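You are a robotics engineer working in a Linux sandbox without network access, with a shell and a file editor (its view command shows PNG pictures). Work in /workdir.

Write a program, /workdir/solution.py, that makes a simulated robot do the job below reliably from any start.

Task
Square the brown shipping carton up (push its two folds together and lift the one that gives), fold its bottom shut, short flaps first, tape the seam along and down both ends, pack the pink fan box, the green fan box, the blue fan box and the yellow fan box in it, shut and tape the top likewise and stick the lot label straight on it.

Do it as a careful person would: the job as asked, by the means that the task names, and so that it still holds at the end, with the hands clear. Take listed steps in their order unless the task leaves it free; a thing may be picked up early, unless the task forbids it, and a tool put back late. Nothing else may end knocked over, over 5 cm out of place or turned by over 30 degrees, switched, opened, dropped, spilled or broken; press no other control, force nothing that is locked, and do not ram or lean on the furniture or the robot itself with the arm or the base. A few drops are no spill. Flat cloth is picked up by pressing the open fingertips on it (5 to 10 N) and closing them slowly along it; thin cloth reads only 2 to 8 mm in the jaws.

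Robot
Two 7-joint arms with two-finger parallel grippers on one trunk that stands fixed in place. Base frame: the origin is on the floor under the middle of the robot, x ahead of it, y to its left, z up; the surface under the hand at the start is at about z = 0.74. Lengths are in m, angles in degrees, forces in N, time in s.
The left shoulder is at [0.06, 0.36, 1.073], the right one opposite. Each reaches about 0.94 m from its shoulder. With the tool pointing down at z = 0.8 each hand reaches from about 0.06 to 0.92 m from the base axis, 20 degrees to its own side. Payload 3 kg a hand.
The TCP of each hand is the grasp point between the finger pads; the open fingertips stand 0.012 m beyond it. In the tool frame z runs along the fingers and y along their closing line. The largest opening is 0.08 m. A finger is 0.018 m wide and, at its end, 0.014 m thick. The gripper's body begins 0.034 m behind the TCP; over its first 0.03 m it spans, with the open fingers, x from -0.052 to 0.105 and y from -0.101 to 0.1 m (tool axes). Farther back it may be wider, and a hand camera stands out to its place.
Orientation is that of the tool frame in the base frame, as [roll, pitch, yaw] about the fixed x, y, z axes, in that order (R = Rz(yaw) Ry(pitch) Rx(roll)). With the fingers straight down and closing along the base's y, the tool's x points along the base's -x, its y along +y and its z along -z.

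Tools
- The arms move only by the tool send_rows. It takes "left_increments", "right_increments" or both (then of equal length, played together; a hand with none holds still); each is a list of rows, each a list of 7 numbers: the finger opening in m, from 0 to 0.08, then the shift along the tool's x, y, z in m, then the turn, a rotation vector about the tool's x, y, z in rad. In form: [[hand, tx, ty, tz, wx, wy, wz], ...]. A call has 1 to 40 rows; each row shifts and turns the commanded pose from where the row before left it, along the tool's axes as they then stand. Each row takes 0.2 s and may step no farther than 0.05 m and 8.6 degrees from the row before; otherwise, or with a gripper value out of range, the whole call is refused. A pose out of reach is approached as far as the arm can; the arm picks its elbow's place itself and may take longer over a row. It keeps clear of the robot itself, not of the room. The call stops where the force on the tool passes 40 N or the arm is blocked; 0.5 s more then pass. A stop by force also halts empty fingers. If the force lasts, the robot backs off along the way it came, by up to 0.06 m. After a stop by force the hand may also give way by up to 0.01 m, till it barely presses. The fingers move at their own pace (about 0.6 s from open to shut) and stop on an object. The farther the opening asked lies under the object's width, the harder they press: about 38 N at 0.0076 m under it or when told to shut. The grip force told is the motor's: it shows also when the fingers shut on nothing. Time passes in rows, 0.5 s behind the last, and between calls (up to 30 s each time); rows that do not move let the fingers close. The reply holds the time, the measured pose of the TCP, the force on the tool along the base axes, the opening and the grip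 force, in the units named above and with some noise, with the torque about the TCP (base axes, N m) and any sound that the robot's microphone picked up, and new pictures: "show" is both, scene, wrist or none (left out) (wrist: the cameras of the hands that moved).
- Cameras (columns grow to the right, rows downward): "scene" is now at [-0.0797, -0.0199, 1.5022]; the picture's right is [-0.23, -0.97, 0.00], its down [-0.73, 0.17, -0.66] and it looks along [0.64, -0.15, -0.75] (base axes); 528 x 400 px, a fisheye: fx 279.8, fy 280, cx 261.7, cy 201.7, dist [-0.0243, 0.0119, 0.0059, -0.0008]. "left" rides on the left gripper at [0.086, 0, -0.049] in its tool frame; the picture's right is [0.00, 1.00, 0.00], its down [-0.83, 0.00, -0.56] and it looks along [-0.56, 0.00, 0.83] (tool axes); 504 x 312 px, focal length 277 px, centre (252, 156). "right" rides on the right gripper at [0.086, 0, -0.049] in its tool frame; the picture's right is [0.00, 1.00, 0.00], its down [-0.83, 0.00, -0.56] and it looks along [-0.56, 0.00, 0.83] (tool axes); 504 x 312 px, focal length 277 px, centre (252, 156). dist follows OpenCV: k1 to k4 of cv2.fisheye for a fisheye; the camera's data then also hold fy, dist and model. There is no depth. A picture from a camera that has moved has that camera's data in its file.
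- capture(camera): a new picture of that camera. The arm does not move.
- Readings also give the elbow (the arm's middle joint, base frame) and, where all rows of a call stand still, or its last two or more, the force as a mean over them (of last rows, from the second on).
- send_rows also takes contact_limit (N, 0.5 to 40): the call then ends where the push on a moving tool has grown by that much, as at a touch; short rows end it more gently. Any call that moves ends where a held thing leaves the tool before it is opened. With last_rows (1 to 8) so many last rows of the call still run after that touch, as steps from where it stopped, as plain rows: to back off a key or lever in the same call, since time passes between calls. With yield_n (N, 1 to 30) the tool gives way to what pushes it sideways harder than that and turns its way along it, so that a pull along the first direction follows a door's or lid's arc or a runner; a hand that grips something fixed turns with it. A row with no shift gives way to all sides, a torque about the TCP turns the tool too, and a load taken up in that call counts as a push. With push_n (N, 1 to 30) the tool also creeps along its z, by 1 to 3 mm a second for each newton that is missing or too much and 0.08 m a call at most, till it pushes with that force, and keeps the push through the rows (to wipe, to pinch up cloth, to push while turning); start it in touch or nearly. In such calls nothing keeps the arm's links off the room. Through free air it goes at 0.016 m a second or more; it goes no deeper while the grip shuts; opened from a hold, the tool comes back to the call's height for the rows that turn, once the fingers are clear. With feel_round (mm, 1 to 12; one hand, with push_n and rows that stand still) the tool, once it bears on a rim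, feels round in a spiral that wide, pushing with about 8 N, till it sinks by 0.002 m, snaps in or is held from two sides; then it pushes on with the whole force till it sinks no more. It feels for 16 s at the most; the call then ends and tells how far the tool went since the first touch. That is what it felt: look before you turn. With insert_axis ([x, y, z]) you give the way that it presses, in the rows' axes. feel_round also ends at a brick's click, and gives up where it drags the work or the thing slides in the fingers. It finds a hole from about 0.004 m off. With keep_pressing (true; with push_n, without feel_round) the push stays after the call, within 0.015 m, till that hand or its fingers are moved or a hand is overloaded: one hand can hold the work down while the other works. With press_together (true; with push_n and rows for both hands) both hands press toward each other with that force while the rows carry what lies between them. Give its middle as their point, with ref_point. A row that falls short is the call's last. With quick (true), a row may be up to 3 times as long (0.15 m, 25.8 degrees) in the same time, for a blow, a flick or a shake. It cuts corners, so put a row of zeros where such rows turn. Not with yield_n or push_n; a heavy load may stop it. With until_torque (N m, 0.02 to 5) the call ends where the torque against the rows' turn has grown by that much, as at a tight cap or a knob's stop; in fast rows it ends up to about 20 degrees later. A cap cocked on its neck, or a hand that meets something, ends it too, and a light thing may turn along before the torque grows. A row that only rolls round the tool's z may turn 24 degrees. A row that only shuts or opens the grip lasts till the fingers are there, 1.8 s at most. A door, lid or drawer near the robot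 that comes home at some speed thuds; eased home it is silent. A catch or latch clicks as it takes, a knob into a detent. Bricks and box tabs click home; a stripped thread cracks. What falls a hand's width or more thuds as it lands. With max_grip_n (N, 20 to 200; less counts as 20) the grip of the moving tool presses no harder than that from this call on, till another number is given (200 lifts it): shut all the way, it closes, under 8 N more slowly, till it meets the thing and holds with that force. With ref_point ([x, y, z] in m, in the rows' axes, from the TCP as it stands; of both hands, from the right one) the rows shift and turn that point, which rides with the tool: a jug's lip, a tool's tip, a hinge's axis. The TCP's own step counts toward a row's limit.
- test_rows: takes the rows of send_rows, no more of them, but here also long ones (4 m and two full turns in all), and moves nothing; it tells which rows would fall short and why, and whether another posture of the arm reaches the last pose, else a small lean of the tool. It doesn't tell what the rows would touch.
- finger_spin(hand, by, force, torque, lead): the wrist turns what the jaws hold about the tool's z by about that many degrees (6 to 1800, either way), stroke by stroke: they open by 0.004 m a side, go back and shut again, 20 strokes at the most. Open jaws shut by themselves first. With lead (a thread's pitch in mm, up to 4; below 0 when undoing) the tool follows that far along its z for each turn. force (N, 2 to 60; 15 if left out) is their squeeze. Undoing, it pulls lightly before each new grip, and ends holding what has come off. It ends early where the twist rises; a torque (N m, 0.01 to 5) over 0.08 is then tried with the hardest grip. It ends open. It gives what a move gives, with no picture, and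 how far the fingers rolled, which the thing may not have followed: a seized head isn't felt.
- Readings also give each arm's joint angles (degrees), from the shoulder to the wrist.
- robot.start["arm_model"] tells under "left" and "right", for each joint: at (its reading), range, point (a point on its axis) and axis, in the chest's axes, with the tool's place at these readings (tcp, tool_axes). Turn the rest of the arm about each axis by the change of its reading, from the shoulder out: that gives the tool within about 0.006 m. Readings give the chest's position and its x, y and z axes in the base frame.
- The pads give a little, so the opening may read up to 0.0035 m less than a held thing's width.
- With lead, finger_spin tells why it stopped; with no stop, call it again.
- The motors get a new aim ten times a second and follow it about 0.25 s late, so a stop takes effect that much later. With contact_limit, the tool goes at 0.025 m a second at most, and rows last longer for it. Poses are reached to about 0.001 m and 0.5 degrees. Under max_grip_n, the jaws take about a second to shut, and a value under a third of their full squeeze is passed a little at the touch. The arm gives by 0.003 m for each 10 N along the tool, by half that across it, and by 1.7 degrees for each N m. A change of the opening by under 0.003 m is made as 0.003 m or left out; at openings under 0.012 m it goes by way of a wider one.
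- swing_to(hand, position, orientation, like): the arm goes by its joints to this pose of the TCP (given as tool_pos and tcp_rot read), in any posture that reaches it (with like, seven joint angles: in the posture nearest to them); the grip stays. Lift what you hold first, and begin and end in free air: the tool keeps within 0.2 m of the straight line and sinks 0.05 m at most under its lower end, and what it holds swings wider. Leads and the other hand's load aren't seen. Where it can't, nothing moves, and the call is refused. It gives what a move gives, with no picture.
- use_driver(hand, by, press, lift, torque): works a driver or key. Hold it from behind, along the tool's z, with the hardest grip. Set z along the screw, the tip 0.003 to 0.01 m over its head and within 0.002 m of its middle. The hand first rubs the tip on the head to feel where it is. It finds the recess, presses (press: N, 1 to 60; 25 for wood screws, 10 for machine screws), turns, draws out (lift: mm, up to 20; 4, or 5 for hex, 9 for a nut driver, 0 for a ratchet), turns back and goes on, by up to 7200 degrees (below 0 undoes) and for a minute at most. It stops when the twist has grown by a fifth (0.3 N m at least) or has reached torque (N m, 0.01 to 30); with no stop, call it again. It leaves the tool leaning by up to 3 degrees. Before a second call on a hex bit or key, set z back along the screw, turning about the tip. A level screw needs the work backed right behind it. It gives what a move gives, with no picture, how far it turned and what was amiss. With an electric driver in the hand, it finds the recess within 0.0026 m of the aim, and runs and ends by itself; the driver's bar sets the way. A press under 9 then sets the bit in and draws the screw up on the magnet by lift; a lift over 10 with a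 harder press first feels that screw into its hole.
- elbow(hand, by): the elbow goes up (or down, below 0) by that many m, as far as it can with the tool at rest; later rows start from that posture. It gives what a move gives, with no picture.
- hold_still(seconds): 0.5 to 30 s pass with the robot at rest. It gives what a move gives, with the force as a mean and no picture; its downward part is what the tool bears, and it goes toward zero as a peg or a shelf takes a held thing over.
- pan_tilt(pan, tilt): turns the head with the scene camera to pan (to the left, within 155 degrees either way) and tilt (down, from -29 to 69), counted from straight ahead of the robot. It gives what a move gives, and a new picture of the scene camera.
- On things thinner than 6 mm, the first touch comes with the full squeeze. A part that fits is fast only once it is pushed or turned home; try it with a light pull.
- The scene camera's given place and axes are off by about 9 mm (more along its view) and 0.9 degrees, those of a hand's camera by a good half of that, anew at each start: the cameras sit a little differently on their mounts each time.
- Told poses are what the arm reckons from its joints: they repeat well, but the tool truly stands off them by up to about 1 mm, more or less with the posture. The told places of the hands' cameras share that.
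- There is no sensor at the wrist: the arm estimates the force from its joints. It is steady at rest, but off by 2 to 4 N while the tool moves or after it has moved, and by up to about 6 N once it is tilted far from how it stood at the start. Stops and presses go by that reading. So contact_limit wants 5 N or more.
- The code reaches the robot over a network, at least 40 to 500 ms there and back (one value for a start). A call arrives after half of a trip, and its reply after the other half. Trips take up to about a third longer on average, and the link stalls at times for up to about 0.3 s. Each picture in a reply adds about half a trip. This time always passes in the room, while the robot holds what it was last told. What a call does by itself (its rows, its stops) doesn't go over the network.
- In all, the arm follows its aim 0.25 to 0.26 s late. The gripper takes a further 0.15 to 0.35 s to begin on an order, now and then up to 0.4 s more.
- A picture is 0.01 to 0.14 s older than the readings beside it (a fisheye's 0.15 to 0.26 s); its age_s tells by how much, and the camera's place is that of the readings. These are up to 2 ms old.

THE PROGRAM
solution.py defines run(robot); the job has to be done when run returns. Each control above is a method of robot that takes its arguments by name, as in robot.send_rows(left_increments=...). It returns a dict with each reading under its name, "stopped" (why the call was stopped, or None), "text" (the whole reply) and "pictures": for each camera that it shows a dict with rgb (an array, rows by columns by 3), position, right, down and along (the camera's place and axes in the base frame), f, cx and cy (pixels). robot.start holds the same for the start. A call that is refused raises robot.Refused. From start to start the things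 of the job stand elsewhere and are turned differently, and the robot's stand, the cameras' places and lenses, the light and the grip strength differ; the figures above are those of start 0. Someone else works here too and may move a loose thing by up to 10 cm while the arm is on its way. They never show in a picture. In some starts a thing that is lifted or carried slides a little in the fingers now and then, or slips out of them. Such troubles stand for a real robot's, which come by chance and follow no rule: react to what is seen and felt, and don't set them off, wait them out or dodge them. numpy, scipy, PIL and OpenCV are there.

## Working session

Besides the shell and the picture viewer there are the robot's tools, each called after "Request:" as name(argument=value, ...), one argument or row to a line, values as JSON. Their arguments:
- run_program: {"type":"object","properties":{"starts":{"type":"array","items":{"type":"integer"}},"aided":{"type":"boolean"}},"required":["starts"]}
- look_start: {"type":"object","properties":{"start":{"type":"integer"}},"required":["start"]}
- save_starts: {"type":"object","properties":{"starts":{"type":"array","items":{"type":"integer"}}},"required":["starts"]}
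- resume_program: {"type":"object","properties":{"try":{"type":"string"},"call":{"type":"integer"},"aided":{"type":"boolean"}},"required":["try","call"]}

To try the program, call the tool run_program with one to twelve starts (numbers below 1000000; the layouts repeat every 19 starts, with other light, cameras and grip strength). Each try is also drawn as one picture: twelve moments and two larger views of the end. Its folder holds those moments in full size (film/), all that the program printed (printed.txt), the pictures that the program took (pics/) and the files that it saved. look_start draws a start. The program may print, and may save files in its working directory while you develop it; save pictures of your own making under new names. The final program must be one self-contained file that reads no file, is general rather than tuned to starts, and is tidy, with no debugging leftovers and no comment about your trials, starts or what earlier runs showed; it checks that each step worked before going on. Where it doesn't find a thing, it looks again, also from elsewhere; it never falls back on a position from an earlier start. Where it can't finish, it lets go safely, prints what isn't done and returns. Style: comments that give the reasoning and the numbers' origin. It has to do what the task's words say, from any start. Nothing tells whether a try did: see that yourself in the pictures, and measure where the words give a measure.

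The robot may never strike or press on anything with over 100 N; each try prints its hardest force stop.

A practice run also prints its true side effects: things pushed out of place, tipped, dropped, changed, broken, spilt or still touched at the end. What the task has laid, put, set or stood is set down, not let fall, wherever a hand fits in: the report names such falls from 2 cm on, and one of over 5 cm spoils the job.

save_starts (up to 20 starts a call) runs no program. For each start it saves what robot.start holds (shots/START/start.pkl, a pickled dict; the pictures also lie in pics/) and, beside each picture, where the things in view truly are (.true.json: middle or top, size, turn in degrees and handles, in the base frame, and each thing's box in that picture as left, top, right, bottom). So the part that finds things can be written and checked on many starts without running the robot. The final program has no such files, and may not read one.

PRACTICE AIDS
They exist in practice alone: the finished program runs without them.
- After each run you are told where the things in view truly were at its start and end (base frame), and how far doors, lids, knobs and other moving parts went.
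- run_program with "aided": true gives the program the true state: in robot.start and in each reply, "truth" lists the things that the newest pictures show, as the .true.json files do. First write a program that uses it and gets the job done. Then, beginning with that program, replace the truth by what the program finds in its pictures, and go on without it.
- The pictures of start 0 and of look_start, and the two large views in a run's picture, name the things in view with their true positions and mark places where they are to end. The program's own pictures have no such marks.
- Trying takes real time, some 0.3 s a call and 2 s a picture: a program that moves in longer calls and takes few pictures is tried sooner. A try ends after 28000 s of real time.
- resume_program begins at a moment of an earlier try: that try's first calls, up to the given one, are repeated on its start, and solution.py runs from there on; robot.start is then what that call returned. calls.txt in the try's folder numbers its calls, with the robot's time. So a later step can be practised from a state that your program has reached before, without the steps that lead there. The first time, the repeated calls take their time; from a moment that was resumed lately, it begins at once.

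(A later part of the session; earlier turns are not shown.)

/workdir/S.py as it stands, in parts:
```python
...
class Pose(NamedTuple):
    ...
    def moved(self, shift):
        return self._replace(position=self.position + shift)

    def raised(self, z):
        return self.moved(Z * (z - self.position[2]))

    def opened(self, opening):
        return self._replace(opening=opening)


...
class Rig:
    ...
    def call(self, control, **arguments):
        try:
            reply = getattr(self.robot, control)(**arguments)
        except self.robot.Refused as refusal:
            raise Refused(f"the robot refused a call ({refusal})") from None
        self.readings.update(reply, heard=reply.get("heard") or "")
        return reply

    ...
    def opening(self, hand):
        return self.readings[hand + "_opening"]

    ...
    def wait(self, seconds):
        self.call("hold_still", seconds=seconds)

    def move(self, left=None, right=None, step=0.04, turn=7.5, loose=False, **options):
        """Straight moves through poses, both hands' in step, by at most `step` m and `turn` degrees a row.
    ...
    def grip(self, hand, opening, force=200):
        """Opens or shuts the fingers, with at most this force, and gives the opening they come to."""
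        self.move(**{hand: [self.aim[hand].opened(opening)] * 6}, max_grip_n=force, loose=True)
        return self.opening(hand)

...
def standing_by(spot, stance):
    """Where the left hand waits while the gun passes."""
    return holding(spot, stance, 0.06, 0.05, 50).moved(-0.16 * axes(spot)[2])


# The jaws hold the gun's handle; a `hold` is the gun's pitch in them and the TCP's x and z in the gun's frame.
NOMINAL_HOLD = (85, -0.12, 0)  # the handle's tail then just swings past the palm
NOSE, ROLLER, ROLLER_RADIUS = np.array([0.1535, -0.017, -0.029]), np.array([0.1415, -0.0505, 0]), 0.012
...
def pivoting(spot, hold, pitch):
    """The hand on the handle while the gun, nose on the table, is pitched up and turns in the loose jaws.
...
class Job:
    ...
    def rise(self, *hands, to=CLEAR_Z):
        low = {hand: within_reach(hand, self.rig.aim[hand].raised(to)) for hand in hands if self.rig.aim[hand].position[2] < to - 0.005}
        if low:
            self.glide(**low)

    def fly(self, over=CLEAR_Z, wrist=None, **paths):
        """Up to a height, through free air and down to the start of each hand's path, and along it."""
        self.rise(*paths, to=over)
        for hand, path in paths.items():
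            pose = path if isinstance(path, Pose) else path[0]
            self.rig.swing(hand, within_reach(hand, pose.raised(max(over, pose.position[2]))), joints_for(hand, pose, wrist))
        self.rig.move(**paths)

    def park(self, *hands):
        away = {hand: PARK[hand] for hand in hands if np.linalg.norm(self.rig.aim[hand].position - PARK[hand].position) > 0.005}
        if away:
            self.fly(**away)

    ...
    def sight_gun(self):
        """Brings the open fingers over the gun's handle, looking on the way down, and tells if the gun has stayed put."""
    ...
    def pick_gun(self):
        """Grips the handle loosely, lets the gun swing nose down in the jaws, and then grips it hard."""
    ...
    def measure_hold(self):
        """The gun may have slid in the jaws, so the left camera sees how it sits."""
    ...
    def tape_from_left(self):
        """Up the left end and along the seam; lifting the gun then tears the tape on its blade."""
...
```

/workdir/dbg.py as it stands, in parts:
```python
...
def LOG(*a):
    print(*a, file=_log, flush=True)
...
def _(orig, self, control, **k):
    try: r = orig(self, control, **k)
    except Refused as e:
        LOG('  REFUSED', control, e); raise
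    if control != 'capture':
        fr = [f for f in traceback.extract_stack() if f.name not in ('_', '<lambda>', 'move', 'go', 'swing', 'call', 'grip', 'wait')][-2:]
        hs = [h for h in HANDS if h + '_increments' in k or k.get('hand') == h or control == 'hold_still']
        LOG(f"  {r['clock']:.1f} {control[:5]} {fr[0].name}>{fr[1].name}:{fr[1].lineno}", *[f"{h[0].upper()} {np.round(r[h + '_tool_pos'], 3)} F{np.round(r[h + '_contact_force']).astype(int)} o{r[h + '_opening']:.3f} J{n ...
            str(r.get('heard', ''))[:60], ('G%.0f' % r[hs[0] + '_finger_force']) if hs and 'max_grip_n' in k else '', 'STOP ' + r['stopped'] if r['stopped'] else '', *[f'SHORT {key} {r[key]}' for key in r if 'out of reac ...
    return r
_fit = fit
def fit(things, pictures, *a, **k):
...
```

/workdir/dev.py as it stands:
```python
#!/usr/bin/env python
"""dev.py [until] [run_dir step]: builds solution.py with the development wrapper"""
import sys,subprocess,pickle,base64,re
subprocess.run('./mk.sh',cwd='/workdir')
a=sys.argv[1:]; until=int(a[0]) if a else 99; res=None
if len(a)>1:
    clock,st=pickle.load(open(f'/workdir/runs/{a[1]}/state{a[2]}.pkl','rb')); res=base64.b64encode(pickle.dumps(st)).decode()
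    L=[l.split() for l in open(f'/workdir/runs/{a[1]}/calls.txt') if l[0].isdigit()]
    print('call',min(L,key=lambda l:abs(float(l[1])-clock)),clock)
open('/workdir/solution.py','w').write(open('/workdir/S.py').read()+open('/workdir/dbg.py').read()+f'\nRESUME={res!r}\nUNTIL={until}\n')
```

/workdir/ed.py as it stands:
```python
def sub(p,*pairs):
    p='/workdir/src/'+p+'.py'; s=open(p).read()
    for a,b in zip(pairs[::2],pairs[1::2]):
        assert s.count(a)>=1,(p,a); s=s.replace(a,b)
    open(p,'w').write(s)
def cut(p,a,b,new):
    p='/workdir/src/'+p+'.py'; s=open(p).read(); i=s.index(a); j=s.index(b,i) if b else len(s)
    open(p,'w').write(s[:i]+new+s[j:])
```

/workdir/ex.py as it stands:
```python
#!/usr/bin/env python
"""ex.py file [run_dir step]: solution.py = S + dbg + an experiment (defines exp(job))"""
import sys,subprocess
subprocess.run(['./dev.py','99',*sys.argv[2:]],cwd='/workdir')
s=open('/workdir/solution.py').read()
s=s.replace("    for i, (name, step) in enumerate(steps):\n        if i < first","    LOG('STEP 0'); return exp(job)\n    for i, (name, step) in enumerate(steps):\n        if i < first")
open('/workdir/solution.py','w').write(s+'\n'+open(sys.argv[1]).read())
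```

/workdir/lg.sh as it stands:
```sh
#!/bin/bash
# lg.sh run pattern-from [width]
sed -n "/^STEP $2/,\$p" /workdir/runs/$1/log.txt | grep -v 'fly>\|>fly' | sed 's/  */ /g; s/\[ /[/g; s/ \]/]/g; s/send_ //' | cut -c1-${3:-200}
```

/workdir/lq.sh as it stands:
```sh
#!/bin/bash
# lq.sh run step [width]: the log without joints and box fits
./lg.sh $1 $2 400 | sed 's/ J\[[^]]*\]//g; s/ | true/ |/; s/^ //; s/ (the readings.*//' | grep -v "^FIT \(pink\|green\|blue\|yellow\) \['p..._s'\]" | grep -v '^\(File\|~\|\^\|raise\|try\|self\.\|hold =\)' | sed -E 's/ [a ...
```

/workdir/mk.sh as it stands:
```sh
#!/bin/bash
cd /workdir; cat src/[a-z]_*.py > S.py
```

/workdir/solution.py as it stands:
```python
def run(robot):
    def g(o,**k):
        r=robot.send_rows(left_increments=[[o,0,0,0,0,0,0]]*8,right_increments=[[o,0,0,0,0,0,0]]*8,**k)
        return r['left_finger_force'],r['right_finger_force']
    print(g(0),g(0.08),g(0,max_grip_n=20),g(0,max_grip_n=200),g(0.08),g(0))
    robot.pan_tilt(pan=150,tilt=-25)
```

Request:
run_program(
  starts=[19],
  aided=true,
)

```text
start 19: the program ran to its end; ended at 20 s after 7 calls; force stops 0; side effects: none; picture: runs/086_start19/film.png
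truly, at the start (base frame, m): brown shipping carton middle [0.519, -0.296, 0.742], turned -88.0 degrees; pink fan box middle [0.613, -0.118, 0.759], turned -167.0 degrees; brown shipping carton inside top [0.474, -0.298, 0.828], turned -88.0 degrees; green fan box middle [0.51, -0.023, 0.759], turned 9.0 degrees; blue fan box middle [0.646, 0.09, 0.759], turned 178.0 degrees; yellow fan box middle [0.855, 0.087, 0.759], turned -49.0 degrees; lot label middle [0.762, -0.162, 0.815], turned -75.0 degrees; brown shipping carton back wall middle [0.526, -0.466, 0.752], turned to 178.0 degrees (shut 90.0, open 0.0); brown shipping carton back top flap middle [0.62, -0.462, 0.752], turned to 0.0 degrees (shut 90.0, open 0.0); brown shipping carton front top flap middle [0.612, -0.292, 0.742], turned to 0.0 degrees (shut 90.0, open 0.0); brown shipping carton left top flap middle [0.607, -0.257, 0.749], turned to 0.0 degrees (shut 90.0, open 0.0); brown shipping carton left wall middle [0.517, -0.261, 0.749], turned to 2.0 degrees (shut 90.0, open 0.0); brown shipping carton back bottom flap middle [0.432, -0.47, 0.752], turned to 0.0 degrees (shut 90.0, open 0.0); brown shipping carton front bottom flap middle [0.425, -0.3, 0.742], turned to 0.0 degrees (shut 90.0, open 0.0); brown shipping carton left bottom flap middle [0.427, -0.265, 0.749], turned to 0.0 degrees (shut 90.0, open 0.0); label feeder middle [0.787, -0.156, 0.777], turned -75.0 degrees
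truly, at the end (base frame, m): brown shipping carton middle [0.519, -0.296, 0.742], turned -88.0 degrees; pink fan box middle [0.613, -0.118, 0.759], turned -167.0 degrees; green fan box middle [0.51, -0.023, 0.759], turned 9.0 degrees; blue fan box middle [0.646, 0.09, 0.759], turned 178.0 degrees; yellow fan box middle [0.855, 0.087, 0.759], turned -49.0 degrees; lot label middle [0.762, -0.162, 0.815], turned -75.0 degrees; brown shipping carton back wall middle [0.526, -0.466, 0.752], turned to 178.0 degrees (shut 90.0, open 0.0); brown shipping carton back top flap middle [0.62, -0.462, 0.752], turned to 0.0 degrees (shut 90.0, open 0.0); brown shipping carton front top flap middle [0.612, -0.292, 0.742], turned to 0.0 degrees (shut 90.0, open 0.0); brown shipping carton left top flap middle [0.607, -0.257, 0.749], turned to 0.0 degrees (shut 90.0, open 0.0); brown shipping carton left wall middle [0.517, -0.261, 0.749], turned to 2.0 degrees (shut 90.0, open 0.0); brown shipping carton front bottom flap middle [0.425, -0.3, 0.742], turned to 0.0 degrees (shut 90.0, open 0.0); brown shipping carton left bottom flap middle [0.427, -0.265, 0.749], turned to 0.0 degrees (shut 90.0, open 0.0); label feeder middle [0.787, -0.156, 0.777], turned -75.0 degrees
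truly, parts that move: brown shipping carton back wall turns from 90 (shut) to 0 (open) degrees: 178 at the start, 178 to 178 on the way, 178 at the end; brown shipping carton back top flap turns from 90 (shut) to 0 (open) degrees: 0 at the start, 0 to 0 on the way, 0 at the end; brown shipping carton front top flap turns from 90 (shut) to 0 (open) degrees: 0 at the start, 0 to 0 on the way, 0 at the end; brown shipping carton left top flap turns from 90 (shut) to 0 (open) degrees: 0 at the start, 0 to 0 on the way, 0 at the end; brown shipping carton left wall turns from 90 (shut) to 0 (open) degrees: 2 at the start, 2 to 2 on the way, 2 at the end; brown shipping carton back bottom flap turns from 90 (shut) to 0 (open) degrees: 0 at the start, 0 to 0 on the way, 0 at the end; brown shipping carton front bottom flap turns from 90 (shut) to 0 (open) degrees: 0 at the start, 0 to 0 on the way, 0 at the end; brown shipping carton left bottom flap turns from 90 (shut) to 0 (open) degrees: 0 at the start, 0 to 0 on the way, 0 at the end
(14.2, 15.8) (0.0, 0.0) (17.7, 17.0) (17.0, 17.8) (0.0, 0.0) (15.0, 17.3)
```

```bash
cd /workdir && cat > x7.py <<'EOF'
def exp(job):
    rig=job.rig; job.park('right')
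    while not job.sight_gun(): pass
    pose = pivoting(job.gun, NOMINAL_HOLD, 0).opened(0.05)
    rig.move(right=[pose.raised(0.81), pose], step=0.005, contact_limit=10)
    for o,f in ((0,200),(0.05,200),(0,20),(0,200),(0,60),(0.012,200),(0.018,200),(0.05,200),(0.014,200),(0,200),(0.05,200)):
        rig.grip('right',o,f); rig.wait(1); print(o,f,rig.readings['right_finger_force'],rig.opening('right'),end=' | ')
    job.rise('right'); rig.call('pan_tilt',pan=150,tilt=-25)
EOF
./ex.py x7.py 085_start19 5
```

```text
call ['137', '319.7', 's', 'send_rows'] 319.7
```

Request:
resume_program(
  try="085_start19",
  call=137,
  aided=true,
)

```text
start 19: the program ran to its end; ended at 380 s after 35 calls; force stops 0; side effects: none; picture: runs/087_start19/film.png
truly, at the start (base frame, m): brown shipping carton middle [0.519, -0.296, 0.742], turned -88.0 degrees; pink fan box middle [0.613, -0.118, 0.759], turned -167.0 degrees; brown shipping carton inside top [0.474, -0.298, 0.828], turned -88.0 degrees; green fan box middle [0.51, -0.023, 0.759], turned 9.0 degrees; blue fan box middle [0.646, 0.09, 0.759], turned 178.0 degrees; yellow fan box middle [0.855, 0.087, 0.759], turned -49.0 degrees; lot label middle [0.762, -0.162, 0.815], turned -75.0 degrees; brown shipping carton back wall middle [0.526, -0.466, 0.752], turned to 178.0 degrees (shut 90.0, open 0.0); brown shipping carton back top flap middle [0.62, -0.462, 0.752], turned to 0.0 degrees (shut 90.0, open 0.0); brown shipping carton front top flap middle [0.612, -0.292, 0.742], turned to 0.0 degrees (shut 90.0, open 0.0); brown shipping carton left top flap middle [0.607, -0.257, 0.749], turned to 0.0 degrees (shut 90.0, open 0.0); brown shipping carton left wall middle [0.517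, -0.261, 0.749], turned to 2.0 degrees (shut 90.0, open 0.0); brown shipping carton back bottom flap middle [0.432, -0.47, 0.752], turned to 0.0 degrees (shut 90.0, open 0.0); brown shipping carton front bottom flap middle [0.425, -0.3, 0.742], turned to 0.0 degrees (shut 90.0, open 0.0); brown shipping carton left bottom flap middle [0.427, -0.265, 0.749], turned to 0.0 degrees (shut 90.0, open 0.0); label feeder middle [0.787, -0.156, 0.777], turned -75.0 degrees
truly, at the end (base frame, m): brown shipping carton middle [0.454, -0.17, 0.876], turned -111.0 degrees; pink fan box middle [0.599, 0.199, 0.759], turned -180.0 degrees; green fan box middle [0.479, 0.052, 0.759], turned 90.0 degrees; blue fan box middle [0.646, 0.09, 0.759], turned 178.0 degrees; yellow fan box middle [0.855, 0.087, 0.759], turned -49.0 degrees; lot label middle [0.762, -0.162, 0.815], turned -75.0 degrees; brown shipping carton left bottom flap middle [0.562, -0.128, 0.922], turned to 92.3 degrees (shut 90.0, open 0.0); brown shipping carton front bottom flap middle [0.483, -0.181, 0.957], turned to 46.3 degrees (shut 90.0, open 0.0); brown shipping carton left wall middle [0.578, -0.088, 0.876], turned to 89.1 degrees (shut 90.0, open 0.0); red tape gun middle [0.739, -0.712, 0.769], turned 8.0 degrees; brown shipping carton left top flap middle [0.578, -0.088, 0.787], turned to 0.0 degrees (shut 90.0, open 0.0); brown shipping carton front top flap middle [0.454, -0.17, 0.783], turned to 0.8 degrees (shut 90.0, open 0.0); label feeder middle [0.787, -0.156, 0.777], turned -75.0 degrees
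truly, parts that move: brown shipping carton back wall turns from 90 (shut) to 0 (open) degrees: 178 at the start, 45.9 to 178 on the way, 90.9 at the end; brown shipping carton back top flap turns from 90 (shut) to 0 (open) degrees: 0 at the start, -0.2 to 2.1 on the way, 1.7 at the end; brown shipping carton front top flap turns from 90 (shut) to 0 (open) degrees: 0 at the start, 0 to 2.3 on the way, 0.8 at the end; brown shipping carton left top flap turns from 90 (shut) to 0 (open) degrees: 0 at the start, 0 to 0 on the way, 0 at the end; brown shipping carton left wall turns from 90 (shut) to 0 (open) degrees: 2 at the start, 2 to 134.1 on the way, 89.1 at the end; brown shipping carton back bottom flap turns from 90 (shut) to 0 (open) degrees: 0 at the start, 0 to 81.8 on the way, 47.7 at the end; brown shipping carton front bottom flap turns from 90 (shut) to 0 (open) degrees: 0 at the start, 0 to 79.5 on the way, 46.3 at the end; brown shipping carton left bottom flap turns from 90 (shut) to 0 (open) degrees: 0 at the start, 0 to 151.5 on the way, 92.3 at the end
0 200 21.8 0.022 | 0.05 200 0.1 0.05 | 0 20 22.1 0.022 | 0 200 21.7 0.022 | 0 60 22.4 0.022 | 0.012 200 22.3 0.022 | 0.018 200 10.5 0.022 | 0.05 200 0.2 0.05 | 0.014 200 21.7 0.022 | 0 200 21.6 0.022 | 0.05 200 0.1 0.05 |
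```

```bash
cd /workdir && for s in 26 27; do ./lq.sh 085_start$s 4 210 | grep "FIT card\|hold_carton\|release_long.* L.* R" | head -7; done; ./lq.sh 085_start27 5 150 | grep "start_strip\|tape_from" | head -18;  ./lq.sh 085_start32 5 130 | grep "start_strip\|tape_from\|hold_carton\|FIT card" | head -28; ls runs/085_start26/film
```

```text
347.5 hold_ release_long_flaps:1718 L [0.492 -0.166 0.952] F[-4 -2 6] o0.060 R [0.546 -0.237 0.951] F[2 0 6] o0.059 
351.2 release_long_flaps:1720 L [0.506 -0.042 1.049] F[0 -2 -2] o0.060 R [0.532 -0.361 1.049] F[-1 0 0] o0.060 
FIT card ['p032_s', 'p033_l', 'p034_r'] [0.5197 -0.2011 69.952 1.5836 93.1318 47.674 86.4758 48.3946] m0.84 n619 | [0.439, -0.169, 0.876] -110.0 90 bbf=47.0 bw=91.5 fbf=46.3 lbf=91.6 lw=88.5 rbf=91.2 rw=88.5
424.4 hold_carton:1854 L [0.494 -0.274 0.946] F[-1 -8 20] o0.080 
468.7 hold_carton:1854 L [0.542 -0.145 0.938] F[2 -3 10] o0.080 
FIT card ['p041_s', 'p042_l', 'p043_r'] [0.4268 -0.1507 33.5384 2.6412 28.9609 90.1068 58.2997 95.3813] m0.63 n378 | [0.383, -0.076, 0.876] -146.0 90 bbf=19.7 btf=1.3 bw=92.2 fbf=41.4 lbf=91.2 lw=87.8 rbf=90.6 
FIT card ['p079_s', 'p080_l', 'p081_r'] [0.4275 -0.1511 33.6866 1.4574 85.9719 43.0901 93.2997 111.7056] m0.76 n502 | [0.383, -0.076, 0.876] -146.0 90 bbf=19.7 btf=1.3 bw=92.2 fbf=41.4 lbf=91.2 lw=87.8 rbf=90.6
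447.3 hold_ release_long_flaps:1718 L [0.506 -0.167 0.951] F[-3 -1 6] o0.060 R [0.56 -0.238 0.952] F[1 -2 2] o0.060 
451.1 release_long_flaps:1720 L [0.518 -0.044 1.049] F[-1 -1 1] o0.060 R [0.547 -0.363 1.05] F[0 -1 -2] o0.060 
FIT card ['p040_s', 'p041_l', 'p042_r'] [0.5338 -0.2018 70.387 2.0023 87.9529 47.7785 90.1184 48.3954] m0.81 n582 | [0.452, -0.17, 0.876] -110.0 90 bbf=46.6 bw=91.5 fbf=46.9 lbf=90.8 lw=88.5 rbf=92.5 rw=88.5
528.2 hold_carton:1854 L [0.507 -0.275 0.942] F[-1 -8 15] o0.079 
578.8 hold_carton:1854 L [0.553 -0.145 0.931] F[0 -1 -1] o0.080 
FIT card ['p048_s', 'p049_l', 'p050_r'] [0.5396 -0.4656 108.1484 0.1581 94.9661 55.7274 83.2139 82.9661] m0.80 n420 | [0.456, -0.49, 0.876] -72.0 90 bbf=46.1 btf=4.8 bw=90.5 fbf=53.5 ftf=1.5 lbf=90.6 lw=89.5 rb
FIT card ['p086_s', 'p087_l', 'p088_r'] [0.5401 -0.4643 108.3666 3.2329 100.1251 54.4183 91.0063 48.0561] m0.82 n586 | [0.456, -0.49, 0.876] -72.0 90 bbf=46.1 btf=4.8 bw=90.5 fbf=53.5 ftf=1.5 lbf=90.6 lw=89.5 r
519.1 tape_from_left:1875 R [0.593 -0.046 1.165] F[2 -1 -4] o0.022 
529.6 start_strip:1864 R [0.594 -0.043 1.144] F[0 -3 -4] o0.022 
533.2 start_strip:1866 R [0.576 -0.092 1.145] F[0 -2 -6] o0.022 
534.1 start_strip:1866 R [0.576 -0.092 1.146] F[-1 -2 -6] o0.022 
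535.1 start_strip:1866 R [0.577 -0.091 1.146] F[0 -1 -7] o0.022 
536.0 start_strip:1866 R [0.577 -0.091 1.147] F[1 2 -5] o0.022 
537.0 start_strip:1866 R [0.578 -0.09 1.148] F[0 1 -3] o0.022 
538.0 start_strip:1866 R [0.577 -0.09 1.149] F[1 2 -5] o0.022 
546.7 start_strip:1869 R [0.547 -0.174 1.192] F[1 0 -3] o0.022 
547.9 start_strip:1869 R [0.544 -0.181 1.192] F[0 2 -4] o0.022 
560.1 tape_from_left:1878 R [0.455 -0.434 1.165] F[-1 -1 -6] o0.022 
563.2 tape_from_left:1879 R [0.439 -0.48 1.246] F[-1 -1 -6] o0.022 
570.8 tape_from_right:1887 R [0.47 -0.353 1.214] F[-2 -2 35] o0.022 
579.9 start_strip:1864 R [0.47 -0.353 1.209] F[-4 -3 -2] o0.022 STOP stopped in row 2 (right hand): the force on the tool passed its limit at 44 N
436.2 tape_from_left:1875 R [0.524 -0.014 1.167] F[0 3 -5] o0.022 
444.8 hold_carton:1854 L [0.5 -0.257 0.943] F[0 -4 22] o0.080 
446.1 start_strip:1864 R [0.523 -0.011 1.147] F[-1 3 -5] o0.022 
449.6 start_strip:1866 R [0.52 -0.062 1.149] F[2 7 -4] o0.023 
450.5 start_strip:1866 R [0.519 -0.062 1.149] F[1 7 -5] o0.023 
451.4 start_strip:1866 R [0.52 -0.062 1.15] F[1 6 -5] o0.024 
452.2 start_strip:1866 R [0.52 -0.062 1.15] F[1 6 -5] o0.024 
453.1 start_strip:1866 R [0.52 -0.061 1.151] F[1 5 -5] o0.024 
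454.0 start_strip:1866 R [0.52 -0.061 1.152] F[2 5 -4] o0.025 
462.7 start_strip:1869 R [0.513 -0.15 1.196] F[1 4 0] o0.024 rip 
463.8 start_strip:1869 R [0.512 -0.158 1.197] F[0 2 1] o0.024 
475.7 tape_from_left:1878 R [0.49 -0.427 1.169] F[1 4 0] o0.023 snap 
478.8 tape_from_left:1879 R [0.486 -0.475 1.248] F[1 1 -6] o0.022 
486.3 tape_from_right:1887 R [0.49 -0.346 1.197] F[0 2 -6] o0.022 
495.6 hold_carton:1854 L [0.51 -0.123 0.943] F[0 2 24] o0.080 
497.7 start_strip:1864 R [0.489 -0.35 1.149] F[1 2 -4] o0.022 
501.2 start_strip:1866 R [0.494 -0.298 1.149] F[0 -3 -6] o0.022 
502.1 start_strip:1866 R [0.493 -0.299 1.149] F[0 -2 -6] o0.023 
502.9 start_strip:1866 R [0.493 -0.298 1.15] F[0 -2 -6] o0.023 
503.8 start_strip:1866 R [0.494 -0.298 1.151] F[1 -1 -6] o0.024 
504.7 start_strip:1866 R [0.493 -0.299 1.152] F[0 -2 -6] o0.024 
505.6 start_strip:1866 R [0.493 -0.299 1.152] F[-1 -1 -6] o0.024 
514.3 start_strip:1869 R [0.5 -0.21 1.196] F[1 -4 -4] o0.023 rip 
515.4 start_strip:1869 R [0.501 -0.203 1.196] F[0 -4 -4] o0.024 
522.3 tape_from_right:1889 R [0.502 -0.205 1.291] F[1 1 -6] o0.022 
529.8 tape_from_right:1890 R [0.496 -0.37 1.258] F[0 1 -5] o0.022 
FIT card ['p045_s', 'p046_l', 'p047_r'] [0.4938 -0.1201 95.0837 -1.3065 87.5548 51.1007 90. 54.8451] m0.88 n621 | [0.407, -0.129, 
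627.3 tape_from_left:1875 R [0.485 0.046 1.168] F[1 1 -2] o0.022 
00_0s.png
01_68s.png
02_153s.png
03_318s.png
04_487s.png
05_598s.png
06_700s.png
07_793s.png
08_878s.png
09_975s.png
10_1029s.png
11_1118s.png
```

```bash
cd /workdir && python - <<'EOF'
s=open('dbg.py').read()
s=s.replace("    return r\n_fit = fit","""        if SNAP and any(w in fr[0].name + fr[1].name for w in SNAP):
            keep = dict(self.readings); c = self.robot.capture(camera='scene'); t = {x['name']: x for x in c.get('truth') or []}; self.readings = keep
            cv2.imwrite(f"s{r['clock']:06.1f}.png", c['pictures']['scene']['rgb'][:, :, ::-1]); T = t.get('brown shipping carton', {})
            LOG('     SNAP', T.get('centre'), T.get('yaw'), *[f"{''.join(w[0] for w in n[22:].split())}={x['now']:.0f}" for n, x in sorted(t.items()) if 'now' in x and n.split()[-1] == 'flap' and n.split()[3] in ('front', 'back') and x['now'] > 10 and abs(x['now'] - 90) > 0.7])
    return r
SNAP = ()
_fit = fit""")
open('dbg.py','w').write(s)
s=open('dev.py').read()
s=s.replace("UNTIL={until}\\n')","UNTIL={until}\\nSNAP={tuple(__import__(\"os\").environ.get(\"SNAP\",\"\").split())!r}\\n')")
open('dev.py','w').write(s)
EOF
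python - <<'EOF'
from ed import *
sub('e_poses','NOMINAL_HOLD = (85, -0.12, 0)','NOMINAL_HOLD = (85, -0.1255, 0)')
EOF
cat > x8.py <<'EOF'
def exp(job):
    rig=job.rig; job.pick_gun()
    rig.move(right=rig.aim["right"].moved(Z * 0.06), step=0.015)
    job.measure_hold(); job.fly(left=standing_by(job.carton, job.stance), wrist=-175)
    job.tape_from_left()
EOF
SNAP="hold_carton tape_from start_strip exp" ./ex.py x8.py 085_start27 5
```

```text
call ['191', '460.2', 's', 'send_rows'] 460.2
```

Request:
resume_program(
  try="085_start27",
  call=191,
  aided=true,
)

```text
start 27: the program ran to its end; ended at 566 s after 66 calls; force stops 1, the hardest at 43 N; side effects: pk gun is still touched; picture: runs/088_start27/film.png
truly, at the start (base frame, m): brown shipping carton middle [0.637, -0.301, 0.742], turned -75.0 degrees; pink fan box middle [0.654, -0.112, 0.759], turned -179.0 degrees; brown shipping carton inside top [0.594, -0.313, 0.828], turned -75.0 degrees; green fan box middle [0.506, -0.037, 0.759], turned -13.0 degrees; blue fan box middle [0.622, 0.087, 0.759], turned -164.0 degrees; yellow fan box middle [0.821, 0.072, 0.759], turned -160.0 degrees; lot label middle [0.786, -0.105, 0.815], turned -74.0 degrees; brown shipping carton left bottom flap middle [0.541, -0.29, 0.749], turned to 0.0 degrees (shut 90.0, open 0.0); brown shipping carton front bottom flap middle [0.546, -0.325, 0.742], turned to 0.0 degrees (shut 90.0, open 0.0); brown shipping carton left wall middle [0.628, -0.267, 0.749], turned to 2.0 degrees (shut 90.0, open 0.0); brown shipping carton back bottom flap middle [0.589, -0.489, 0.752], turned to 0.0 degrees (shut 90.0, open 0.0); brown shipping carton right bottom flap middle [0.601, -0.522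, 0.745], turned to -0.0 degrees (shut 90.0, open 0.0); brown shipping carton back wall middle [0.68, -0.466, 0.752], turned to 178.0 degrees (shut 90.0, open 0.0); brown shipping carton left top flap middle [0.715, -0.245, 0.749], turned to 0.0 degrees (shut 90.0, open 0.0); label feeder middle [0.811, -0.097, 0.777], turned -74.0 degrees; brown shipping carton front top flap middle [0.728, -0.278, 0.742], turned to 0.0 degrees (shut 90.0, open 0.0)
truly, at the end (base frame, m): pink fan box middle [0.658, 0.199, 0.759], turned -180.0 degrees; brown shipping carton inside top [0.547, -0.286, 0.828], turned -87.0 degrees; green fan box middle [0.479, 0.051, 0.759], turned -90.0 degrees; blue fan box middle [0.622, 0.087, 0.759], turned -164.0 degrees; yellow fan box middle [0.821, 0.072, 0.759], turned -160.0 degrees; lot label middle [0.786, -0.105, 0.815], turned -74.0 degrees; red tape gun middle [0.47, -0.399, 1.141], turned 66.0 degrees; brown shipping carton left bottom flap middle [0.5, -0.253, 0.748], turned to 0.3 degrees (shut 90.0, open 0.0); brown shipping carton front bottom flap middle [0.498, -0.289, 0.742], turned to 0.0 degrees (shut 90.0, open 0.0); brown shipping carton left wall middle [0.59, -0.249, 0.749], turned to 2.0 degrees (shut 90.0, open 0.0); brown shipping carton left top flap middle [0.679, -0.245, 0.748], turned to 0.2 degrees (shut 90.0, open 0.0); brown shipping carton front top flap middle [0.685, -0.28, 0.742], turned to 0.0 degrees (shut 90.0, open 0.0)
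truly, parts that move: brown shipping carton left bottom flap turns from 90 (shut) to 0 (open) degrees: 0 at the start, 0 to 0.3 on the way, 0.3 at the end; brown shipping carton front bottom flap turns from 90 (shut) to 0 (open) degrees: 0 at the start, 0 to 0 on the way, 0 at the end; brown shipping carton left wall turns from 90 (shut) to 0 (open) degrees: 2 at the start, 2 to 2 on the way, 2 at the end; brown shipping carton back bottom flap turns from 90 (shut) to 0 (open) degrees: 0 at the start, 0 to 0.4 on the way, 0.3 at the end; brown shipping carton right bottom flap turns from 90 (shut) to 0 (open) degrees: -0 at the start, -0.1 to -0 on the way, -0 at the end; brown shipping carton back wall turns from 90 (shut) to 0 (open) degrees: 178 at the start, 178 to 178 on the way, 178 at the end; brown shipping carton left top flap turns from 90 (shut) to 0 (open) degrees: 0 at the start, 0 to 0.2 on the way, 0.2 at the end; brown shipping carton front top flap turns from 90 (shut) to 0 (open) degrees: 0 at the start, 0 to 0 on the way, 0 at the end
```

```bash
cd /workdir && grep -v "sight_gun\|pick_gun\|measure_hold" runs/088_start27/log.txt | sed 's/  */ /g; s/\[ /[/g; s/send_ //; s/ o0.0[0-9]*//' | awk '/SNAP/{printf " |%s", substr($0,6); next}{printf "\n%s", substr($0,1,130)}' | tail -22; ls runs/088_start27/s0*.png | xargs -n1 basename | paste -sd' '
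```

```text
FIT gun ['p002_r', 'p003_s'] [0.6866 -0.678 -2.5273] m0.83 n95 | true [0.686, -0.677, 0.769] -3.0 0  | [0.591, -0.284, 0.742] -87.0 | [0.591, -0.284, 0.742] -87.0 | [0.591, -0.284, 0.742] -87.0 | [0.591, -0.284, 0.742] -87.0
 487.7 run>exp:2154 R [0.775 -0.698 1.072] F[1 -1 -5] J[-28 40 3 63 4 64 -25]  | [0.591, -0.284, 0.742] -87.0 | [0.591, -0.284, 0.742] -87.0 | [0.591, -0.284, 0.742] -87.0 | None None
FIT gun ['p004_l'] [83.7974 -0.1282 0.0033] m0.53 n65 | true [0.358, -0.299, 1.179] 89.0 89 TRUEHOLD 84.4 -0.1279 0.0030
 506.4 swing exp>fly:1372 L [0.399 -0.101 1.1 ] F[-1 -2 0] J[-44 53 104 133 -82 41 -134]  | None None
 509.3 exp>fly:1373 L [0.399 -0.1 1.004] F[0 -1 0] J[-37 52 89 135 -99 34 -123]  | None None
 515.5 exp>tape_from_left:1875 R [0.591 -0.047 1.168] F[-1 0 -6] J[-20 12 52 96 2 73 49]  | None None
 519.1 swing hold_carton>fly:1372 L [0.508 -0.272 1.02 ] F[1 -1 -1] J[34 32 21 100 -20 12 -172]  | None None
 520.4 hold_carton>fly:1373 L [0.509 -0.272 1.018] F[0 -2 0] J[35 32 21 100 -21 11 -172]  | None None
 525.8 start_strip>hold_carton:1854 L [0.509 -0.272 0.931] F[-1 -3 -1] J[53 38 -1 100 -25 2 -152]  | None None
 527.5 tape_from_left>start_strip:1864 R [0.592 -0.042 1.148] F[-1 -2 -5] J[-17 14 51 95 -2 74 52]  | None None
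 531.4 tape_from_left>start_strip:1866 R [0.575 -0.092 1.149] F[1 -1 -5] J[-23 5 50 103 5 74 44]  | None None
 532.7 tape_from_left>start_strip:1866 R [0.575 -0.091 1.149] F[0 0 -5] J[-22 6 50 102 3 75 46]  | None None
 534.1 tape_from_left>start_strip:1866 R [0.575 -0.091 1.15 ] F[-1 -2 -6] J[-22 7 50 101 2 76 47]  | None None
 535.4 tape_from_left>start_strip:1866 R [0.575 -0.091 1.151] F[0 -1 -6] J[-21 8 50 100 0 78 48]  | None None
 536.7 tape_from_left>start_strip:1866 R [0.576 -0.091 1.152] F[0 -1 -4] J[-21 8 50 99 -1 78 49]  | None None
 538.0 tape_from_left>start_strip:1866 R [0.575 -0.091 1.152] F[0 -1 -6] J[-20 9 50 98 -2 80 50]  | None None
 547.3 tape_from_left>start_strip:1869 R [0.545 -0.176 1.194] F[0 -1 -6] J[-26 -15 36 116 30 74 20]  | None None
 548.9 tape_from_left>start_strip:1869 R [0.542 -0.183 1.195] F[0 -1 -6] J[-29 -16 38 116 32 75 18]  | None None
 550.4 start_strip>release_carton:1857 L [0.508 -0.272 0.965] F[0 -3 -2] J[53 35 0 100 -21 5 -157]  | None None
 553.8 release_carton>glide:1357 L [0.4 -0.1 1.004] F[-1 -2 -1] J[-10 6 58 144 -28 -7 -165] 
 561.8 exp>tape_from_left:1878 R [0.453 -0.437 1.168] F[0 -1 -5] J[-36 -24 8 131 36 88 -18]  | None None
 565.3 exp>tape_from_left:1879 R [0.437 -0.482 1.247] F[1 0 -6] J[-38 -23 2 118 32 100 -17]  | None Nones0471.9.png s0475.7.png s0483.4.png s0485.8.png s0487.7.png s0493.1.png s0498.3.png s0502.1.png s0506.4.png s0509.3.png s0515.5.png s0519.1.png s0520.4.png s0525.8.png s0527.5.png s0531.4.png s0532.7.png s0534.1.png s0535.4.png s0536.7.png s0538.0.png s0547.3.png s0548.9.png s0550.4.png s0561.8.png s0565.3.png
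```

```bash
cd /workdir; wc -l src/*.py; ls; cat dev.py ex.py mk.sh lq.sh; cat dbg.py
```

```text
   190 src/a_base.py
   220 src/b_vision.py
   151 src/c_rig.py
   193 src/d_things.py
   267 src/e_poses.py
   273 src/f_plan.py
   776 src/g_job.py
  2070 total
L.py
S.py
aik.py
col.py
dbg.py
dev.py
e1.py
e10.py
e11.py
e12.py
e13.py
e14.py
e15.py
e16.py
e17.py
e18.py
e19.py
e2.py
e20.py
e21.py
e22.py
e23.py
e24.py
e25.py
e26.py
e2_turn.py
e3.py
e4.py
e5.py
e6.py
e7.py
e8.py
e9.py
ed.py
edge.py
ex.py
k1.py
k10.py
k11.py
k12.py
k13.py
k14.py
k15.py
k16.py
k17.py
k18.py
k19.py
k2.py
k20.py
k21.py
k22.py
k23.py
k24.py
k25.py
k26.py
k27.py
k28.py
k29.py
k3.py
k30.py
k31.py
k32.py
k33.py
k34.py
k35.py
k36.py
k37.py
k38.py
k39.py
k4.py
k40.py
k41.py
k42.py
k43.py
k44.py
k45.py
k46.py
k5.py
k6.py
k7.py
k8.py
k9.py
kin.py
last.sh
lay.py
lay0.pkl
lg.sh
lib0.py
lib1.py
lib2.py
lib3.py
lib4.py
lib5.py
lq.sh
mk.sh
mont.py
off.py
p1.py
p2.py
p3.py
p4.py
pics
runs
shots
solution.py
src
start0
tile.py
v
viz.py
x1.py
x2.py
x3.py
x4.py
x5.py
x6.py
x7.py
x8.py
#!/usr/bin/env python
"""dev.py [until] [run_dir step]: builds solution.py with the development wrapper"""
import sys,subprocess,pickle,base64,re
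subprocess.run('./mk.sh',cwd='/workdir')
a=sys.argv[1:]; until=int(a[0]) if a else 99; res=None
if len(a)>1:
    clock,st=pickle.load(open(f'/workdir/runs/{a[1]}/state{a[2]}.pkl','rb')); res=base64.b64encode(pickle.dumps(st)).decode()
    L=[l.split() for l in open(f'/workdir/runs/{a[1]}/calls.txt') if l[0].isdigit()]
    print('call',min(L,key=lambda l:abs(float(l[1])-clock)),clock)
open('/workdir/solution.py','w').write(open('/workdir/S.py').read()+open('/workdir/dbg.py').read()+f'\nRESUME={res!r}\nUNTIL={until}\nSNAP={tuple(__import__("os").environ.get("SNAP","").split())!r}\n')
#!/usr/bin/env python
"""ex.py file [run_dir step]: solution.py = S + dbg + an experiment (defines exp(job))"""
import sys,subprocess
subprocess.run(['./dev.py','99',*sys.argv[2:]],cwd='/workdir')
s=open('/workdir/solution.py').read()
s=s.replace("    for i, (name, step) in enumerate(steps):\n        if i < first","    LOG('STEP 0'); return exp(job)\n    for i, (name, step) in enumerate(steps):\n        if i < first")
open('/workdir/solution.py','w').write(s+'\n'+open(sys.argv[1]).read())
#!/bin/bash
cd /workdir; cat src/[a-z]_*.py > S.py
#!/bin/bash
# lq.sh run step [width]: the log without joints and box fits
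./lg.sh $1 $2 400 | sed 's/ J\[[^]]*\]//g; s/ | true/ |/; s/^ //; s/ (the readings.*//' | grep -v "^FIT \(pink\|green\|blue\|yellow\) \['p..._s'\]" | grep -v '^\(File\|~\|\^\|raise\|try\|self\.\|hold =\)' | sed -E 's/ [a-z_]+>/ /; s/\b(bbf|btf|fbf|ftf|lbf|ltf|rbf|rtf|rw|bw)=-?0\.[0-9] //g' | cut -c1-${3:-200}


# ---- development only
import sys, pickle, os, base64, traceback, time
np.set_printoptions(precision=4, suppress=True, linewidth=200)
_log = None
def LOG(*a):
    print(*a, file=_log, flush=True)
_n = [0]
def _wrap(cls, name):
    def deco(f):
        orig = getattr(cls, name); setattr(cls, name, lambda self, *a, **k: f(orig, self, *a, **k))
    return deco
def _truth(rig):
    t = rig.readings.get('truth') or []
    return {x['name']: x for x in (t['things'] if isinstance(t, dict) else t)}
_T = {}; _P = [0]
@_wrap(Rig, 'picture')
def _(orig, self, name):
    p = orig(self, name); R = self.readings
    tag = f"p{_n[0]:03d}_{name}"; _n[0] += 1
    pickle.dump(dict(name=name, data=p.data, joints={h: self.joints(h) for h in HANDS}, opening={h: self.opening(h) for h in HANDS},
                     pose={h: tuple(self.pose(h)) for h in HANDS}, truth=R.get('truth'), clock=R['clock'],
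                     cams={n: (c.cast, c.error.copy()) for n, c in self.cameras.items()}), open(tag + '.pkl', 'wb'))
    _P[0] = self.pose('right'); p.tag = tag; _T.update(_truth(self))
    return p
@_wrap(Rig, 'call')
def _(orig, self, control, **k):
    try: r = orig(self, control, **k)
    except Refused as e:
        LOG('  REFUSED', control, e); raise
    if control != 'capture':
        fr = [f for f in traceback.extract_stack() if f.name not in ('_', '<lambda>', 'move', 'go', 'swing', 'call', 'grip', 'wait')][-2:]
        hs = [h for h in HANDS if h + '_increments' in k or k.get('hand') == h or control == 'hold_still']
        LOG(f"  {r['clock']:.1f} {control[:5]} {fr[0].name}>{fr[1].name}:{fr[1].lineno}", *[f"{h[0].upper()} {np.round(r[h + '_tool_pos'], 3)} F{np.round(r[h + '_contact_force']).astype(int)} o{r[h + '_opening']:.3f} J{np.round(r[h + '_joint angles']).astype(int)}" for h in hs],
            str(r.get('heard', ''))[:60], ('G%.0f' % r[hs[0] + '_finger_force']) if hs and 'max_grip_n' in k else '', 'STOP ' + r['stopped'] if r['stopped'] else '', *[f'SHORT {key} {r[key]}' for key in r if 'out of reach' in key])
        if SNAP and any(w in fr[0].name + fr[1].name for w in SNAP):
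            keep = dict(self.readings); c = self.robot.capture(camera='scene'); t = {x['name']: x for x in c.get('truth') or []}; self.readings = keep
            cv2.imwrite(f"s{r['clock']:06.1f}.png", c['pictures']['scene']['rgb'][:, :, ::-1]); T = t.get('brown shipping carton', {})
            LOG('     SNAP', T.get('centre'), T.get('yaw'), *[f"{''.join(w[0] for w in n[22:].split())}={x['now']:.0f}" for n, x in sorted(t.items()) if 'now' in x and n.split()[-1] == 'flap' and n.split()[3] in ('front', 'back') and x['now'] > 10 and abs(x['now'] - 90) > 0.7])
    return r
SNAP = ()
_fit = fit
def fit(things, pictures, *a, **k):
    _fit(things, pictures, *a, **k)
    for t in things:
        name = {'card': 'brown shipping carton', 'gun': 'red tape gun', 'white': 'lot label'}.get(t.colour, t.colour + ' fan box'); T = _T.get(name, {})
        extra = ' '.join(f"{''.join(w[0] for w in n[22:].split())}={x['now']}" for n, x in sorted(_T.items()) if 'now' in x and t.colour == 'card')
        if t.colour == 'gun' and len(t.values) == 3 and t.spread[0] > 1 and T:
            P = _P[0]; c, h = (np.array(T['centre']) - P.position) @ P.R, (np.array(T['handles'][0]) - P.position) @ P.R
            a = math.degrees(math.atan2((c - h)[2], -(c - h)[0])); m = -(rot(Y, -a) @ down(0) @ c)
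            extra = f'TRUEHOLD {a:.1f} {m[0]:.4f} {m[2]:.4f}'
        LOG('FIT', t.colour, [getattr(p, 'tag', '')[:6] for p in pictures][:3], t.values.round(4), f'm{t.match:.2f} n{t.evidence}', '| true', T.get('centre'), T.get('yaw'), T.get('tilt'), extra)
@_wrap(Job, 'let_go')
def _(orig, self):
    LOG('LETGO', traceback.format_exc().strip().splitlines()[-1][-200:], [f'{f.name}:{f.lineno}' for f in traceback.extract_tb(sys.exc_info()[2])][1:4]); orig(self)
def run(robot):
    global _log
    _log = open('log.txt', 'w')
    job = Job(robot); steps = job.steps(); first = 0
    if RESUME:
        first, state, cams, aims = pickle.loads(base64.b64decode(RESUME))
        job.__dict__.update(state); job.gun_home = job.gun if job.gun_home is None else job.gun_home; job.stance = job.stance and Stance(*job.stance)
        for n, (cast, error) in cams.items(): job.rig.cameras[n].cast, job.rig.cameras[n].error = cast, error
        for h in HANDS: job.rig.aim[h] = job.rig.aim[h].opened(aims[h])
    for i, (name, step) in enumerate(steps):
        if i < first: continue
        pickle.dump((job.rig.readings['clock'], (i, {k: tuple(v) if isinstance(v, Stance) else v for k, v in job.__dict__.items() if k not in ("rig", "pictures", "put_back")}, {n: (c.cast, c.error) for n, c in job.rig.cameras.items()}, {h: job.rig.aim[h].opening for h in HANDS})), open(f'state{i}.pkl', 'wb'))
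        if i >= UNTIL: break
        LOG('STEP', i, name, job.rig.readings['clock'], 'cpu', round(time.process_time()), 'carton', job.carton, 'work', job.work)
        try: job.attempt(step) if hasattr(job, 'attempt') else step()
        except Trouble as e:
            LOG('TROUBLE', e); print('TROUBLE in', i, name, ':', e)
            return
    print('all steps done', job.rig.readings['clock'])
```

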